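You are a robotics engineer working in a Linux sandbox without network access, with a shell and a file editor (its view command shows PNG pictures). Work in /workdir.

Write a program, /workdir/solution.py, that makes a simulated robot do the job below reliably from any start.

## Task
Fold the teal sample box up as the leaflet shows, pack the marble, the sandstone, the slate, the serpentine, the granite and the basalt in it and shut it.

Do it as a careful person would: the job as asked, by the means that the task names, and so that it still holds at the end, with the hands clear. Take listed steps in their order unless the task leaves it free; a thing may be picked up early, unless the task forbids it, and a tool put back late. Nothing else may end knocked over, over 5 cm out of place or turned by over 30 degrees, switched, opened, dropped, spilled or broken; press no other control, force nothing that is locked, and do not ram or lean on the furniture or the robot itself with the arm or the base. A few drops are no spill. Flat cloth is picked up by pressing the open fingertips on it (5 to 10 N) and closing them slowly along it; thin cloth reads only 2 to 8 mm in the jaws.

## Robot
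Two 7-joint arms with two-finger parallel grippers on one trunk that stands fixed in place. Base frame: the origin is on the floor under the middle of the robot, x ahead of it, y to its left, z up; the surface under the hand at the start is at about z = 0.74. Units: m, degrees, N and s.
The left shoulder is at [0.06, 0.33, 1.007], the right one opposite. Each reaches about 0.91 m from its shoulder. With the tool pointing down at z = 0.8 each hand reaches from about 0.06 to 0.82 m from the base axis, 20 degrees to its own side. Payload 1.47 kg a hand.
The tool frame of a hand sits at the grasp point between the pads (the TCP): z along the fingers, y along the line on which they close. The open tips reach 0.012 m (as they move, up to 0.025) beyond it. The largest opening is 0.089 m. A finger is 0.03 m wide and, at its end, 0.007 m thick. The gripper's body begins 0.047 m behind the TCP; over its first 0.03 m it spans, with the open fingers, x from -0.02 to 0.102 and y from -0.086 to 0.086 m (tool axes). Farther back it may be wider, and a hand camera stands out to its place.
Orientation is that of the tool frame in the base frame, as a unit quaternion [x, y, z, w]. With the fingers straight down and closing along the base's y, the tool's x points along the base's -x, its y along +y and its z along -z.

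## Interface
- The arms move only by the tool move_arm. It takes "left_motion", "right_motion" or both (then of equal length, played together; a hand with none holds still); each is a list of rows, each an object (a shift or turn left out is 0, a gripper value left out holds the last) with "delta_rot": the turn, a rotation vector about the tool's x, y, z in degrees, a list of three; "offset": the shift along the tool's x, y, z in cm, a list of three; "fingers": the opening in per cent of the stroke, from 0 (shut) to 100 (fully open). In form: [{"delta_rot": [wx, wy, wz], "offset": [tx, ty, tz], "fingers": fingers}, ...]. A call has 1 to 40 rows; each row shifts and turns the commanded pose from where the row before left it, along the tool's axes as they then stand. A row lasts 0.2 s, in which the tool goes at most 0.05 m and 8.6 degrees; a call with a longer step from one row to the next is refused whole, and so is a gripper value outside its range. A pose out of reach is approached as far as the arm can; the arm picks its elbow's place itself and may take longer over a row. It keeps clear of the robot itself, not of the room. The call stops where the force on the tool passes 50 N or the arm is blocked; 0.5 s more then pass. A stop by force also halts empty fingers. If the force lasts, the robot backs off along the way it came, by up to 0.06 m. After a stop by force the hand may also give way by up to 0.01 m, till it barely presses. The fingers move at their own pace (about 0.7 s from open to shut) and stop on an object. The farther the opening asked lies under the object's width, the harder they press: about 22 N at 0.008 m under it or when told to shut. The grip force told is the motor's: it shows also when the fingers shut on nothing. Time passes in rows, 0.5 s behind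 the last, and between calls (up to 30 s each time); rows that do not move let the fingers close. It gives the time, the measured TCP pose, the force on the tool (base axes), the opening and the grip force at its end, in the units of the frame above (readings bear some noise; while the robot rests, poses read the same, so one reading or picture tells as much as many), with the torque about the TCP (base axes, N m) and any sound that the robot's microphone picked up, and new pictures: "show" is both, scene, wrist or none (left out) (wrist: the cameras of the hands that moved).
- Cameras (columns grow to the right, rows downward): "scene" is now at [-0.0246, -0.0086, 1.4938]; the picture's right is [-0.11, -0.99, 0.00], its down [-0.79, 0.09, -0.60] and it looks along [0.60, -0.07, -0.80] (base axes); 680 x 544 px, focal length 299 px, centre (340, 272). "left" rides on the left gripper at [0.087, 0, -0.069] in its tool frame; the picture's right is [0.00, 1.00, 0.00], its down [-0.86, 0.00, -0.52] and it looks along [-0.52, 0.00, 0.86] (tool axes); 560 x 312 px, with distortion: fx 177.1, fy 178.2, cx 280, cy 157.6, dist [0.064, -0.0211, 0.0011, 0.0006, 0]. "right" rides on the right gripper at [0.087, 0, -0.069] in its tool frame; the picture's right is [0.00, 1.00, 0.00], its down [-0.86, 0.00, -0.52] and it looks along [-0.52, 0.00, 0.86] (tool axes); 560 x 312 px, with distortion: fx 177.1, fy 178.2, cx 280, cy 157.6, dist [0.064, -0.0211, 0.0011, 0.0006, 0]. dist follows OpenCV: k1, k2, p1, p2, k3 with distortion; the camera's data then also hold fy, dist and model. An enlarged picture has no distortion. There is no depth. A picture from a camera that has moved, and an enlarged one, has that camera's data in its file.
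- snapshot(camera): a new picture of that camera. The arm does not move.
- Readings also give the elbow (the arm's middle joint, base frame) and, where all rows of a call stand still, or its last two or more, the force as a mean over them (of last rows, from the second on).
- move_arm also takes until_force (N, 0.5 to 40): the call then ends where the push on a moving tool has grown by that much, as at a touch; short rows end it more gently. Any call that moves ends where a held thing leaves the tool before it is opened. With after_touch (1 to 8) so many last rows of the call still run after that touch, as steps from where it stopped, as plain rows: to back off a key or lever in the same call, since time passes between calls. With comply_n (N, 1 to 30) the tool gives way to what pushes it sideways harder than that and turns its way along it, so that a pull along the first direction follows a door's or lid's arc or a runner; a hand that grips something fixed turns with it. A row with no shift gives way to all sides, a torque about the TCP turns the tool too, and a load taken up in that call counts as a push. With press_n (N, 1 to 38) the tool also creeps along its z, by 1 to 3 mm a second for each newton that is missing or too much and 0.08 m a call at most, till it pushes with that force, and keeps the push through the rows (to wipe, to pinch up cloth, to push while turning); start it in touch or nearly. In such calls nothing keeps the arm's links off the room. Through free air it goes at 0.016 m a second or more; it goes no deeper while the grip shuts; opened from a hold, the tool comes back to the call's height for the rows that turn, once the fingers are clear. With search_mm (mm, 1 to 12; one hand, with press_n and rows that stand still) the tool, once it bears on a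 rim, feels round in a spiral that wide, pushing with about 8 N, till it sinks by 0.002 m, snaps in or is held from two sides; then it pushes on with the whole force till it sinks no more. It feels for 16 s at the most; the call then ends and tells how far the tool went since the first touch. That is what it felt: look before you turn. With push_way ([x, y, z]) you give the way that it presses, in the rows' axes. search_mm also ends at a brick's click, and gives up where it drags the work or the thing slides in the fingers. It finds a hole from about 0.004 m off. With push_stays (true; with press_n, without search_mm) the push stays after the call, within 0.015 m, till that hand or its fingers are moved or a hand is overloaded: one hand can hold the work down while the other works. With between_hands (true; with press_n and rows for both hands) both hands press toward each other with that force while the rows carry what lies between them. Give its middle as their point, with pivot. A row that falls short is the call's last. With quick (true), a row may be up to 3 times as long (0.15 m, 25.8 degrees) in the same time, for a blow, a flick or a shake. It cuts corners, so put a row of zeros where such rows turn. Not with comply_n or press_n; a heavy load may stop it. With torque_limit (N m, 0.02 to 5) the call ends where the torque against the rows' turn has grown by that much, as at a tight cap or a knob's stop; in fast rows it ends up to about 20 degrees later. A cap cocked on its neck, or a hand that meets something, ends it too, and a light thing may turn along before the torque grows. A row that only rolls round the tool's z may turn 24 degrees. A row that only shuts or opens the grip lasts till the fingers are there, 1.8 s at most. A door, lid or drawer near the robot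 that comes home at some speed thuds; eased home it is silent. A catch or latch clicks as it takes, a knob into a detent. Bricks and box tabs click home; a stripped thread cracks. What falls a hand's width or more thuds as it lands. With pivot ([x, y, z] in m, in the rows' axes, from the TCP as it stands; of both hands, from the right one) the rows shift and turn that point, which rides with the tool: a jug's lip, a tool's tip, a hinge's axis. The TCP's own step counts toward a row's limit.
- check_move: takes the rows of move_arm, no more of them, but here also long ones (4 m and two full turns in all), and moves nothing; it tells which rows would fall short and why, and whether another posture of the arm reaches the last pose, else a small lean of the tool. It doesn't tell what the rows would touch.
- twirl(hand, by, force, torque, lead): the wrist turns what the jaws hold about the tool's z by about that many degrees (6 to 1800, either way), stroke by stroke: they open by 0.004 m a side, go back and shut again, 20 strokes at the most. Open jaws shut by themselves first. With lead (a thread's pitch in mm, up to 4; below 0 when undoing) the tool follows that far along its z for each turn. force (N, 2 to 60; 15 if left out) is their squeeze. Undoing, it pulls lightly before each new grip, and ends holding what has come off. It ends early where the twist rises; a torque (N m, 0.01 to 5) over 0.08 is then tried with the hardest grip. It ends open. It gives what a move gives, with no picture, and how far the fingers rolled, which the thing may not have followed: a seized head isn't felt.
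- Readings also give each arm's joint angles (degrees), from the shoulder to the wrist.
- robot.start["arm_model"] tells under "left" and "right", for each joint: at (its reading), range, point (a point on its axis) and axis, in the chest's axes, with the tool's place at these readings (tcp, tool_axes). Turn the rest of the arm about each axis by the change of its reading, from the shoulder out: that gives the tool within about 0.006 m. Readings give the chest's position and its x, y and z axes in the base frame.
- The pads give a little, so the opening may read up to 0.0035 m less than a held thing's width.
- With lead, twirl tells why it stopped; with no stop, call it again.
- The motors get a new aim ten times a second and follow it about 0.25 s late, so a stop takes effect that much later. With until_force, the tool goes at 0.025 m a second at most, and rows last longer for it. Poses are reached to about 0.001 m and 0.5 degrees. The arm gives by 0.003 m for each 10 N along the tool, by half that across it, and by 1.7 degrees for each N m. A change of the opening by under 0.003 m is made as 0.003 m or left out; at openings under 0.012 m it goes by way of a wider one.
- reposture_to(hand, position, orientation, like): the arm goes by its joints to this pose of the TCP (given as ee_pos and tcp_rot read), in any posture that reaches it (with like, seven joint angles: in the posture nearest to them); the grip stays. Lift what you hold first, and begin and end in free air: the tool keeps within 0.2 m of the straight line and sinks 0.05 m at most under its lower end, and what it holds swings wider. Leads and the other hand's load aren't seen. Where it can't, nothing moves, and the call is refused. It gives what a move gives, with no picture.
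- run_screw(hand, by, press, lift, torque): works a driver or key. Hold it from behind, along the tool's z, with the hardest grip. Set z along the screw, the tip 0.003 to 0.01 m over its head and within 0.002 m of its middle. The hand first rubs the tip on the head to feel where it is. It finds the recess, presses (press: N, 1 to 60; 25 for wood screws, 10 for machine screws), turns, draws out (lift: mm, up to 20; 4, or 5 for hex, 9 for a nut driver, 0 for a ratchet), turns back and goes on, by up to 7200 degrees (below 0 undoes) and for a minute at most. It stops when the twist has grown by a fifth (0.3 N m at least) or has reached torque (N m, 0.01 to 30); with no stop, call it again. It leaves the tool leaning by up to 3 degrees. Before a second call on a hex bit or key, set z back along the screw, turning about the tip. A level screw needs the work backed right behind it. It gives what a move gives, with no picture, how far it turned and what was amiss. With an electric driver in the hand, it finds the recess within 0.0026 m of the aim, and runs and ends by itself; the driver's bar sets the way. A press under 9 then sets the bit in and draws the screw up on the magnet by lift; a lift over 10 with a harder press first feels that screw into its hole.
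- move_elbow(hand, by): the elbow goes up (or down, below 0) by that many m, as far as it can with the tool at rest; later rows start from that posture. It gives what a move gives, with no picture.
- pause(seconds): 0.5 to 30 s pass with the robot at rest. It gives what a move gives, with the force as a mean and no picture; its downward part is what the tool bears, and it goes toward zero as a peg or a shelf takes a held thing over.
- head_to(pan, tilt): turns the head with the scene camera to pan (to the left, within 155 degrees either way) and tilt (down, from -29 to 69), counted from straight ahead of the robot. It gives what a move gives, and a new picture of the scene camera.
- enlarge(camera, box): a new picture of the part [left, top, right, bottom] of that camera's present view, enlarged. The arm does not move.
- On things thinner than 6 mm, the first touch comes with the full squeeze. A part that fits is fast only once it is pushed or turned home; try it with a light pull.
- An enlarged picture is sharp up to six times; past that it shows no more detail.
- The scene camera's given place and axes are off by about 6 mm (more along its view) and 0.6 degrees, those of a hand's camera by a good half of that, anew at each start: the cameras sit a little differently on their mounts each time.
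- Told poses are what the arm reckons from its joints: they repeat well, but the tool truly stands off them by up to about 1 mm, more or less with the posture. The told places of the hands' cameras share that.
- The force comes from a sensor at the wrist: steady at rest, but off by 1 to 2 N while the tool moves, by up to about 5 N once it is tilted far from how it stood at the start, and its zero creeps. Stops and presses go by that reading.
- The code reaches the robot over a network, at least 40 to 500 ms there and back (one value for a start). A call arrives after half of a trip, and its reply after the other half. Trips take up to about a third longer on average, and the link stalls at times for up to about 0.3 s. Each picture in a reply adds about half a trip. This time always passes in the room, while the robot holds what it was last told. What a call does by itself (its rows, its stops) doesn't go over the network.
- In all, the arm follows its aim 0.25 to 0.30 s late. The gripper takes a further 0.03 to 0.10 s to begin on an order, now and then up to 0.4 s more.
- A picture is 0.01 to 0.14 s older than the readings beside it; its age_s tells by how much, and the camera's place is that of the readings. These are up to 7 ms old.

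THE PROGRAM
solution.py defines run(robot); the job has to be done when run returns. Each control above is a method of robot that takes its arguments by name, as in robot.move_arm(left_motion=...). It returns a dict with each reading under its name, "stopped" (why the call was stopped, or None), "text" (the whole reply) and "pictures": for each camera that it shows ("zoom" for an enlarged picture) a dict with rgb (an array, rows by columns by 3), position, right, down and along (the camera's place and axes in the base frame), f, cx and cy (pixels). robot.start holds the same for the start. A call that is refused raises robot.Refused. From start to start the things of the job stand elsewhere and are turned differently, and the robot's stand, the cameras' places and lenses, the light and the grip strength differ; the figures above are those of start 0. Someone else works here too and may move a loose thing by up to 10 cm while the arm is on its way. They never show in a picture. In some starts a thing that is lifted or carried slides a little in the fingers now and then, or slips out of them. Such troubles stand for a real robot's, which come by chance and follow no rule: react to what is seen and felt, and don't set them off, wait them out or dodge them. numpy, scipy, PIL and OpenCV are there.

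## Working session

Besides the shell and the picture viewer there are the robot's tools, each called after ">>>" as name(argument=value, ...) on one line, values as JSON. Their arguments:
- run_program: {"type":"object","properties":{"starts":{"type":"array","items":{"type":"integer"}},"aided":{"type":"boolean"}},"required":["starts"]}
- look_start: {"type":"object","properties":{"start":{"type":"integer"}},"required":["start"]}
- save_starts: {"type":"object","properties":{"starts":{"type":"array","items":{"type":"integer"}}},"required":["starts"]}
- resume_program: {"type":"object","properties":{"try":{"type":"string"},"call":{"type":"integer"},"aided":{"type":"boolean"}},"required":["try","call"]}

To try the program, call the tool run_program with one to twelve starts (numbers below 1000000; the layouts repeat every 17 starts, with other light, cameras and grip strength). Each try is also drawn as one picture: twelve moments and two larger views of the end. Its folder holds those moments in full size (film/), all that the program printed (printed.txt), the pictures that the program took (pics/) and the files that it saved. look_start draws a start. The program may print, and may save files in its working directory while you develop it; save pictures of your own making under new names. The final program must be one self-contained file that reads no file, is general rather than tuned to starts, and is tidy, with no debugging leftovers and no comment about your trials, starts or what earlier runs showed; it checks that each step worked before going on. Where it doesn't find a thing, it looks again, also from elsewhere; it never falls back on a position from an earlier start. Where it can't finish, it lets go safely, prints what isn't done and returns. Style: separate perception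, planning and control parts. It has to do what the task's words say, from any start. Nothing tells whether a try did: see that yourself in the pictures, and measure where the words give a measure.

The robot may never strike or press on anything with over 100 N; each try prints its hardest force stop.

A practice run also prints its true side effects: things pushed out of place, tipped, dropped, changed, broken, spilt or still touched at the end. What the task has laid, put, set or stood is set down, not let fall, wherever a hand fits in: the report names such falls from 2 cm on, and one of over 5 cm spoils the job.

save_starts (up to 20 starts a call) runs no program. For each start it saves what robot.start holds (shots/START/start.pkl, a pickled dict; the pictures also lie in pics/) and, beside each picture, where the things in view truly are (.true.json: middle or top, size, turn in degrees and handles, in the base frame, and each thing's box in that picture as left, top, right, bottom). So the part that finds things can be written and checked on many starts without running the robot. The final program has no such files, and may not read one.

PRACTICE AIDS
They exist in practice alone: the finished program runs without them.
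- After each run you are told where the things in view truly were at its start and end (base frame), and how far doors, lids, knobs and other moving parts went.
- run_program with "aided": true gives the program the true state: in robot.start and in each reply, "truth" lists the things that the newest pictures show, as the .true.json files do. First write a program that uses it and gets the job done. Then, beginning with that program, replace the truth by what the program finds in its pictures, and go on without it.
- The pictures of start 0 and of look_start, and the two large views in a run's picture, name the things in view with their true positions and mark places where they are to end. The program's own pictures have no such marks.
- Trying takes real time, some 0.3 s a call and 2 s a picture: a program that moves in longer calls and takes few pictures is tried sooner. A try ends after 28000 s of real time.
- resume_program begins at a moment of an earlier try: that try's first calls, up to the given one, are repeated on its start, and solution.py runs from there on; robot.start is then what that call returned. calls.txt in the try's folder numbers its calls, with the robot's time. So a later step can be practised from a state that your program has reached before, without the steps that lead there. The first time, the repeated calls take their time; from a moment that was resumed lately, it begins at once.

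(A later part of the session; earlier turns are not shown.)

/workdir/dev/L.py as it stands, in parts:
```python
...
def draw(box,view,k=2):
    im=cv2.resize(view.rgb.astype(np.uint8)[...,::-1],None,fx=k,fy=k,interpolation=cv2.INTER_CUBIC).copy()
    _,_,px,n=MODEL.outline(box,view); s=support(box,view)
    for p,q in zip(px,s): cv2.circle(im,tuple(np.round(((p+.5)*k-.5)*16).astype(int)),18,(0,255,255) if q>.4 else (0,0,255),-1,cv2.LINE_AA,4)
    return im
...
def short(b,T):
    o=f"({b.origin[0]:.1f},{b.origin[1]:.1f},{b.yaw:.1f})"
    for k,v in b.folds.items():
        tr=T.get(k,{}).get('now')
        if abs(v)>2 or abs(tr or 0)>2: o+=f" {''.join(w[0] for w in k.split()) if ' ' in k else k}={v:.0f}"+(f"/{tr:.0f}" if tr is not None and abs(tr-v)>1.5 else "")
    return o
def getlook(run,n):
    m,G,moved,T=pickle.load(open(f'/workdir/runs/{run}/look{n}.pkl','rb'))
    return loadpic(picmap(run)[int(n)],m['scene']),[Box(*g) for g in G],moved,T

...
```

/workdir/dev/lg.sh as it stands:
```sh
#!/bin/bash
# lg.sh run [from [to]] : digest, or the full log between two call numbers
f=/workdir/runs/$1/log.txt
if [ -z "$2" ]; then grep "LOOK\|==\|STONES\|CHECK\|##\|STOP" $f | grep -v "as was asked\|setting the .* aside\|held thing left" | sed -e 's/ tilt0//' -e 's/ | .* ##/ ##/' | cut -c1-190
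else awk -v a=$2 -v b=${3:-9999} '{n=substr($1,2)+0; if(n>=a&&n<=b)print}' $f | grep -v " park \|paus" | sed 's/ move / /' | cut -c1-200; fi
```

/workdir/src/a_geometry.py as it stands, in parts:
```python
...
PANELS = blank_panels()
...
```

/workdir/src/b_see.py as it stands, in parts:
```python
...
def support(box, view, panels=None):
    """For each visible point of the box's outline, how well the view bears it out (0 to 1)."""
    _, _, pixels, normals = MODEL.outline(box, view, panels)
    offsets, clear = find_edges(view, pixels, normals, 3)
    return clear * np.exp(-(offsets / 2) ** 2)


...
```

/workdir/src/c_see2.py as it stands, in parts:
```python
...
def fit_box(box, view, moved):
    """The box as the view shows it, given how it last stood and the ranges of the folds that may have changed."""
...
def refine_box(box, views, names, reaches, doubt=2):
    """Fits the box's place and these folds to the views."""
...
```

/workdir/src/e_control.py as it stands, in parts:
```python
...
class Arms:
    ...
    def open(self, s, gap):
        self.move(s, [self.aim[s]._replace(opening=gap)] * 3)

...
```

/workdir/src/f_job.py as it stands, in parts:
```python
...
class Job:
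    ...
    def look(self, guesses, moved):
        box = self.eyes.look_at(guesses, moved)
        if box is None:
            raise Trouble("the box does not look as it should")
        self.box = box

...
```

```bash
cd /workdir && nproc && cat > dev/t10.py <<'E'
"""both guesses on all looks"""
import os; os.environ['OMP_NUM_THREADS']='1'; os.environ['OPENBLAS_NUM_THREADS']='1'
exec(open('/workdir/dev/L.py').read())
cv2.setNumThreads(1)
from multiprocessing import Pool
def f(a):
    r,n=a
    try: v,G,moved,T=getlook(r,n)
    except Exception as e: return None
    if len(G)<2 or not moved: return None
    o=[]
    for g in G:
        t=time.time(); b=fit_box(g,v,moved); o.append((b,np.mean(support(b,v)) if b else 0,np.sum(support(b,v)-.5) if b else 0,time.time()-t))
    (a,sa,ua,ta),(b,sb,ub,tb)=o
    if a and b and max(abs(a.folds[k]-b.folds[k]) for k in a.folds)>6 and sb>sa-.02 or not a:
        d=[k for k in PANELS if a and b and abs(a.folds[k]-b.folds[k])>4]
        return f"{r} {n} {sa:.2f}/{sb:.2f} {ua:.0f}/{ub:.0f} t{tb:.1f} "+' '.join(f"{k}:{a.folds[k]:.0f}|{b.folds[k]:.0f}|{T.get(k,{}).get('now')}" for k in d)
J=[(os.path.basename(os.path.dirname(p)),re.search(r'look(\d+)',p).group(1)) for p in sorted(glob.glob(f'/workdir/runs/{sys.argv[1]}*/look*.pkl'))]
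with Pool(int(os.cpu_count())) as P:
    for o in P.imap(f,J):
        if o: print(o,flush=True)
E
time timeout 560 python3 dev/t10.py '05[68]' 2>&1 | cut -c1-200
```

```text
2
056_start10 230 0.96/0.95 117/112 t0.4 right back ear:95|-9|None
056_start10 444 0.93/0.94 47/49 t0.7 lid:94|81|None tuck flap:89|68|None
056_start11 134 0.88/0.88 136/130 t0.4 right front ear:93|-12|93.5
056_start11 233 0.93/0.93 122/118 t0.4 right back ear:95|9|91.4
056_start11 429 0.71/0.70 28/27 t1.4 lid:96|67|None tuck flap:89|68|None
056_start14 192 0.87/0.85 98/92 t0.4 left back ear:95|-3|None
056_start14 94 0.90/0.89 125/114 t0.4 left front ear:94|0|None
056_start15 256 0.95/0.95 130/125 t0.4 right back ear:94|12|None
056_start15 435 0.85/0.85 62/58 t1.5 left wing:88|67|87.6 right wing:88|49|87.0
056_start16 132 0.87/0.88 112/108 t0.4 right front ear:98|21|93.6
056_start16 430 0.72/0.74 29/36 t0.7 lid:96|58|None tuck flap:89|65|None
056_start17 192 0.89/0.88 105/98 t0.4 left back ear:95|-3|None
056_start17 388 0.90/0.91 70/68 t1.5 right wing:87|49|87.2
056_start17 407 0.80/0.79 42/39 t0.8 lid:96|87|None tuck flap:89|64|None
056_start17 94 0.90/0.89 126/121 t0.4 left front ear:93|3|None
056_start5 192 0.94/0.93 126/118 t0.4 left back ear:95|-3|None
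056_start5 94 0.89/0.92 116/105 t0.4 left side:84|93|None left front ear:94|0|None
056_start7 177 0.91/0.92 109/111 t0.4 left back ear:99|-3|None
056_start7 94 0.95/0.97 136/133 t0.4 left front ear:93|0|None
056_start9 113 0.93/0.95 127/123 t0.4 right front ear:93|0|None
056_start9 211 0.88/0.87 96/91 t0.4 right back ear:98|-3|None
056_start9 424 0.78/0.85 41/38 t0.7 lid:96|91|None tuck flap:89|63|None
058_start19 406 0.90/0.90 70/69 t1.4 left wing:87|67|None right wing:87|49|None
058_start19 443 0.77/0.86 35/44 t0.8 lid:91|84|None
058_start20 194 0.90/0.89 115/107 t0.4 left back ear:94|-6|None
058_start20 392 0.75/0.75 44/41 t1.5 left wing:88|61|None right wing:88|58|None
058_start20 96 0.95/0.95 148/142 t0.5 left front ear:93|9|None
058_start23 115 0.93/0.94 160/155 t0.5 right front ear:95|-12|None
058_start23 213 0.94/0.94 126/123 t0.5 right back ear:96|12|None
058_start23 445 0.00/0.74 0/28 t0.8 
058_start24 122 0.97/0.97 172/167 t0.5 left front ear:93|-15|None
058_start24 206 0.93/0.94 131/126 t0.5 left back ear:93|12|None
058_start24 420 0.85/0.86 58/57 t1.7 left wing:88|76|None
058_start24 440 0.81/0.82 47/47 t0.8 tuck flap:89|65|None
058_start27 409 0.90/0.90 71/67 t1.4 left wing:88|64|None right wing:88|52|None
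058_start28 213 0.94/0.95 128/123 t0.5 right back ear:94|12|None
058_start28 391 0.84/0.84 58/59 t1.5 left wing:88|73|None right wing:94|49|None
058_start28 52 0.91/0.92 147/146 t0.7 right front ear:-13|-5|None
058_start29 140 0.95/0.95 163/157 t0.5 right front ear:93|-21|None
058_start29 238 0.96/0.97 137/133 t0.5 right back ear:96|21|None
058_start29 433 0.91/0.92 74/68 t1.5 left wing:88|67|None right wing:87|49|None
058_start30 419 0.89/0.88 62/55 t1.4 left wing:89|76|None right wing:88|64|None
058_start32 115 0.95/0.95 156/150 t0.5 right front ear:91|-9|None
058_start32 227 0.91/0.91 118/114 t0.4 right back ear:95|15|None
058_start33 115 0.94/0.97 174/186 t0.7 right side:16|4|None right front ear:-9|-3|None right back ear:-7|-3|None
058_start33 52 0.94/0.98 174/190 t0.7 right side:16|0|None right front ear:-6|-0|None right back ear:-7|-0|None
058_start33 73 0.94/0.97 174/186 t0.6 right side:16|4|None right back ear:-7|-3|None
058_start33 94 0.94/0.96 174/180 t0.6 right side:16|8|None
real	3m18.239s
user	6m25.478s
sys	0m3.148s
```

```bash
cd /workdir && cat > /tmp/a.py <<'E'
exec(open('/workdir/dev/L.py').read())
ims=[]
for r,n in (('056_start11',429),('058_start23',445),('058_start24',440),('058_start20',392)):
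    v,G,moved,T=getlook(r,n)
    f=refine_box(G[0],[v],[],(5,3,2)); print(short(f,T), np.mean(support(f,v)))
    ims.append(draw(f,v,1))
cv2.imwrite('/workdir/v/m.png',np.vstack([np.hstack(ims[:2]),np.hstack(ims[2:])]))
E
python3 /tmp/a.py
```

```text
(463.9,-62.2,-0.7) fw=91 wt=84 iw=93 bw=90 lid=90 tf=90 ls=90 lfe=92 lbe=93 lw=88 rs=90 rfe=92/90 rbe=92/90 rw=67/88 0.6760238911967544
(466.3,-30.3,0.1) fw=89 wt=84 iw=93 bw=90 lid=90 tf=90 ls=91 lfe=93 lbe=92 lw=88 rs=90 rfe=93 rbe=94 rw=91 0.6284489630190956
(475.5,-30.7,0.2) fw=89 wt=84 iw=93 bw=90 lid=90 tf=90 ls=90 lfe=92 lbe=91 lw=88 rs=90 rfe=93 rbe=93 rw=61 0.7578849224550656
(474.3,-27.0,-0.5) fw=91 wt=84 iw=93 bw=88 lid=53 tf=66 ls=89 lfe=91 lbe=93 lw=87 rs=89 rfe=91 rbe=92 rw=87 0.6801821015351822
```

View /workdir/v/m.png

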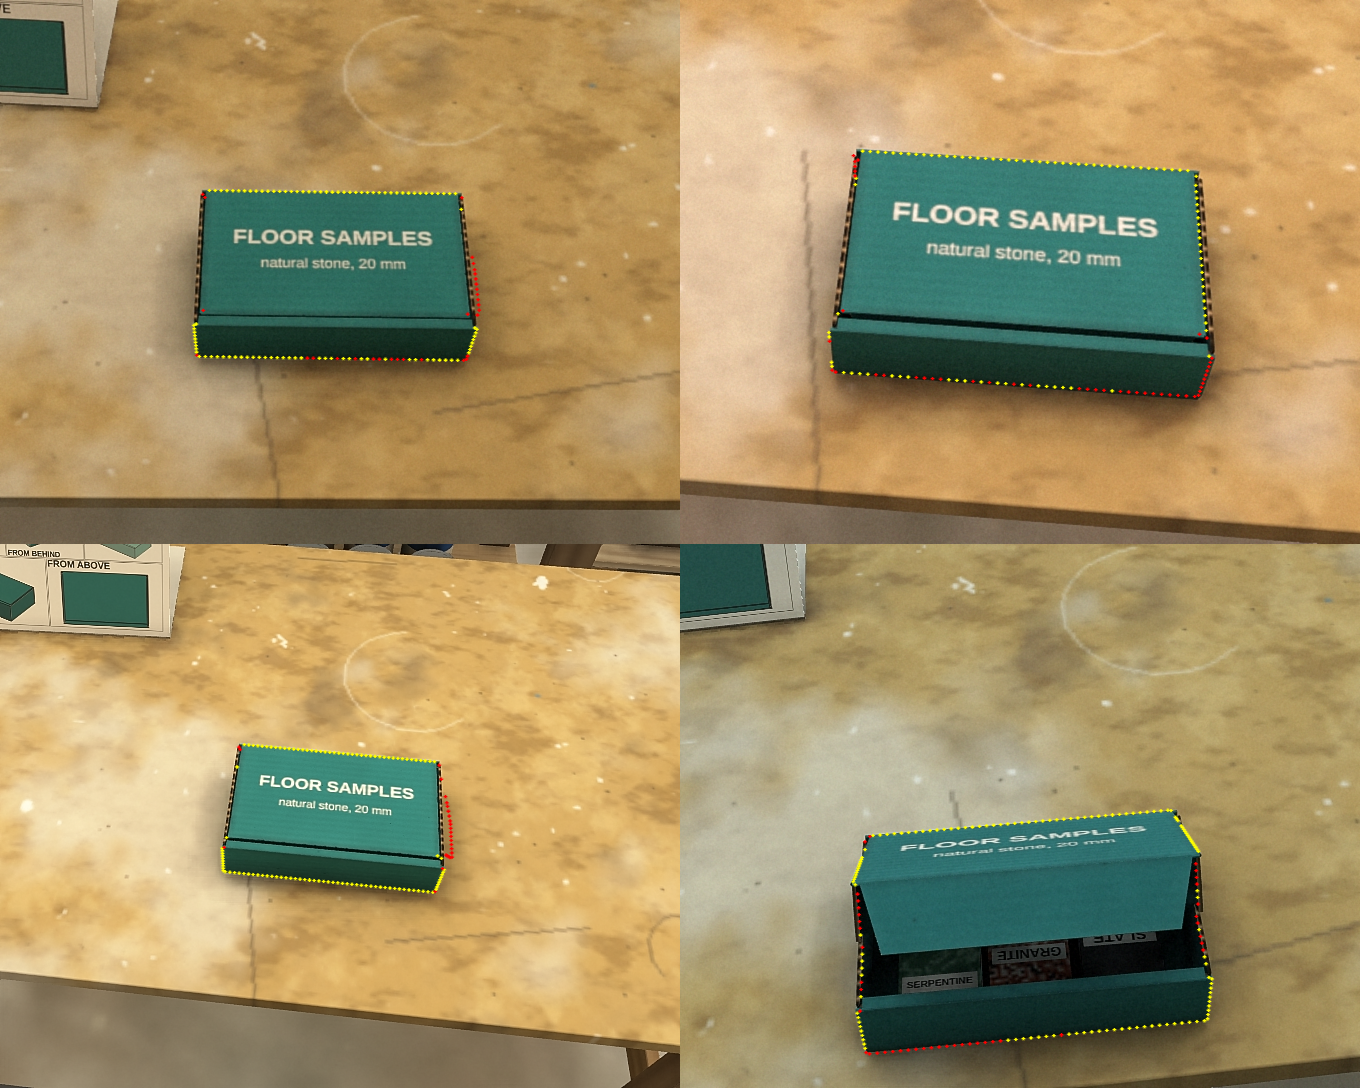

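```bash
cd /workdir && for d in runs/05[68]*; do echo -n "$(basename $d): "; grep "heard" $d/log.txt | sed -e 's/ | .*## / /' | cut -c1-60 | tr '\n' ';'; echo; done; n=$(grep "== packing the marble" runs/058_start28/log.txt | tr -d '[]' | cut -d' ' -f1); dev/lg.sh 058_start28 $n $((n+24)); n=$(grep "== packing the basalt" runs/058_start28/log.txt | tr -d '[]' | cut -d' ' -f1); dev/lg.sh 058_start28 $n $((n+20))
```

```text
056_start10: [167] move bear heard: click, click;
056_start11: [169] move bear heard: click, click;
056_start13: [167] move bear heard: click, click;
056_start14: [148] move bear heard: click, click;
056_start15: [193] move bear heard: click, click;
056_start16: [167] move bear heard: click, click;
056_start17: [148] move bear heard: click, click;
056_start2: [216] move bear heard: click, click;
056_start3: 
056_start5: [148] move bear heard: click, click;
056_start7: [148] move bear heard: click, click;
056_start9: [148] move bear heard: click, click;
058_start19: [164] move bear heard: click, click;
058_start20: [150] move bear heard: click, click;
058_start23: [150] move bear heard: click, click;
058_start24: [176] move bear heard: click, click;
058_start27: [150] move bear heard: click, click;
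058_start28: [150] move bear heard: click, click;
058_start29: [175] move bear heard: click, click;
058_start30: [156] move bear heard: click, click;
058_start32: [164] move bear heard: click, click;
058_start33: 
[229] STONES marb[481.2 239.2] sand[ 453.1 -314.3] slat[ 370.6 -245.7] serp[533.1 164. ] gran[489.9 343.2] basa[ 579.  -305.7]
[229] == packing the marble (348s)
[230] approach | l11 [-167.5  224.7   48.2] F[-0.2 -0.3 -0.4] g71.1
[231] CHECK marb[479.8 238.8] [-169.2  223.6    0. ]
[232] transfer | l9 [-169.1  223.6    9.6] F[ 0.3 -0.4 -0.2] g71.1
[233] open | l3 [-169.2  223.7    6.1] F[-0.3 -0.4 -0.2] g55.1
[234] transfer | l4 [-169.4  223.5   70.2] F[-0.1 -0.4 -1.3] g55.1
[235] transfer | l9 [25.7 61.8 69.9] F[-0.1 -0.1 -1.6] g55.1
[236] transfer | l4 [26.6 61.2 17.3] F[ 0.  -0.2 -1.3] g55.1
[237] transfer | l6 [26.5 61.2  9.3] F[ 0.2 -0.1  0.2] g55.1 STOP stopped in row 6 (left hand): the force on the tool changed by as much as was asked; the commanded pose now li
[238] open | l3 [26.4 61.2  9.9] F[ 0.  -0.2  0. ] g58.5
[239] transfer | l3 [25.9 61.2 35. ] F[ 0.1 -0.1 -0.3] g58.5
[240] transfer | l2 [25.4 61.1 65.4] F[-0.1 -0.4 -0.5] g71.1
[241] CHECK marb[567.9   0.7] [26.4 61.9  3. ]
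[245] LOOK (514.5,-38.6,738.5,-30.2) sup0.94 fw=90 wt=84 iw=93 bw=38 ls=90 lfe=90 lbe=92 rs=89 rfe=91 rbe=93
[247] STONES sand[ 453.1 -314.3] slat[ 370.6 -245.7] serp[533.1 164.3] gran[489.6 343.2] basa[ 579.  -305.7]
[247] == packing the sandstone (364s)
[248] approach | r12 [  86.3 -268.6   48.7] F[-0.1  0.3  0.2] g70.7
[249] CHECK sand[ 454.  -314.6] [  86.5 -269.     0. ]
[250] transfer | r9 [  87.4 -268.2    9.8] F[0.2 0.3 0.1] g70.7
[251] open | r3 [  86.8 -268.5    7.2] F[-0.7  0.2  0.5] g54.7
[252] transfer | r4 [  86.6 -268.5   70.4] F[-0.2  0.1 -1.1] g54.7
[253] transfer | r23 [ 27.3 -60.2  69.9] F[ 0.1 -0.5 -1.3] g54.7
[319] STONES basa[ 579.  -305.7]
[319] == packing the basalt (425s)
[320] approach | r12 [ 189.6 -197.5   48.1] F[0.5 0.2 0.3] g56.2
[321] CHECK basa[ 577.7 -305.1] [ 189.3 -199.     0. ]
[322] transfer | r9 [ 188.7 -198.4   10. ] F[0.3 0.2 0.5] g56.2
[323] open | r3 [ 188.7 -198.3    7.9] F[0.2 0.6 0.5] g39.9
[324] transfer | r4 [ 188.4 -198.5   71.2] F[ 0.4  0.5 -1.1] g39.9
[325] transfer | r30 [36.2  0.2 71.5] F[ 0.4  0.3 -0.8] g39.9
[326] transfer | r4 [35.9  0.3 19.1] F[ 0.4  0.6 -0.9] g39.9
[327] transfer | r5 [26.8  0.2 14.3] F[ 0.9  0.3 -0.7] g39.9
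[328] transfer | r3 [27.   0.7 10.7] F[0.5 0.4 0.6] g39.9 STOP stopped in row 3 (right hand): the force on the tool changed by as much as was asked; the commanded pose now l
[329] open | r3 [27.   0.7 11. ] F[0.3 0.3 0.4] g43.3
[330] transfer | r3 [27.   0.1 35.8] F[0.3 0.5 0.3] g43.3
[331] transfer | r2 [29.2 -0.5 63.7] F[0.4 0.  0.1] g56.2
[332] CHECK basa[538.3 -51.7] [28.1  0.4  3. ]
[336] LOOK (513.8,-38.0,738.5,-30.1) sup0.94 fw=90 wt=84 iw=93 bw=38 ls=90 lfe=90 lbe=92 rs=89 rfe=91 rbe=93 rw=-2
[336] == setting the box straight (440s)
[337] approach | l14 [  0.4 116.2  68.9] F[-0.1 -0.3 -0.3] g44.1 | r14 [  -0.4 -116.1   70. ] F[0.8 0.1 0.2] g44.1
[339] grip_sides | l8 [  0.6 116.3  31.4] F[-0.3 -0.1  0.1] g44.1 | r8 [  -0.2 -115.8   31.6] F[0.2 0.3 0.1] g44.1
```

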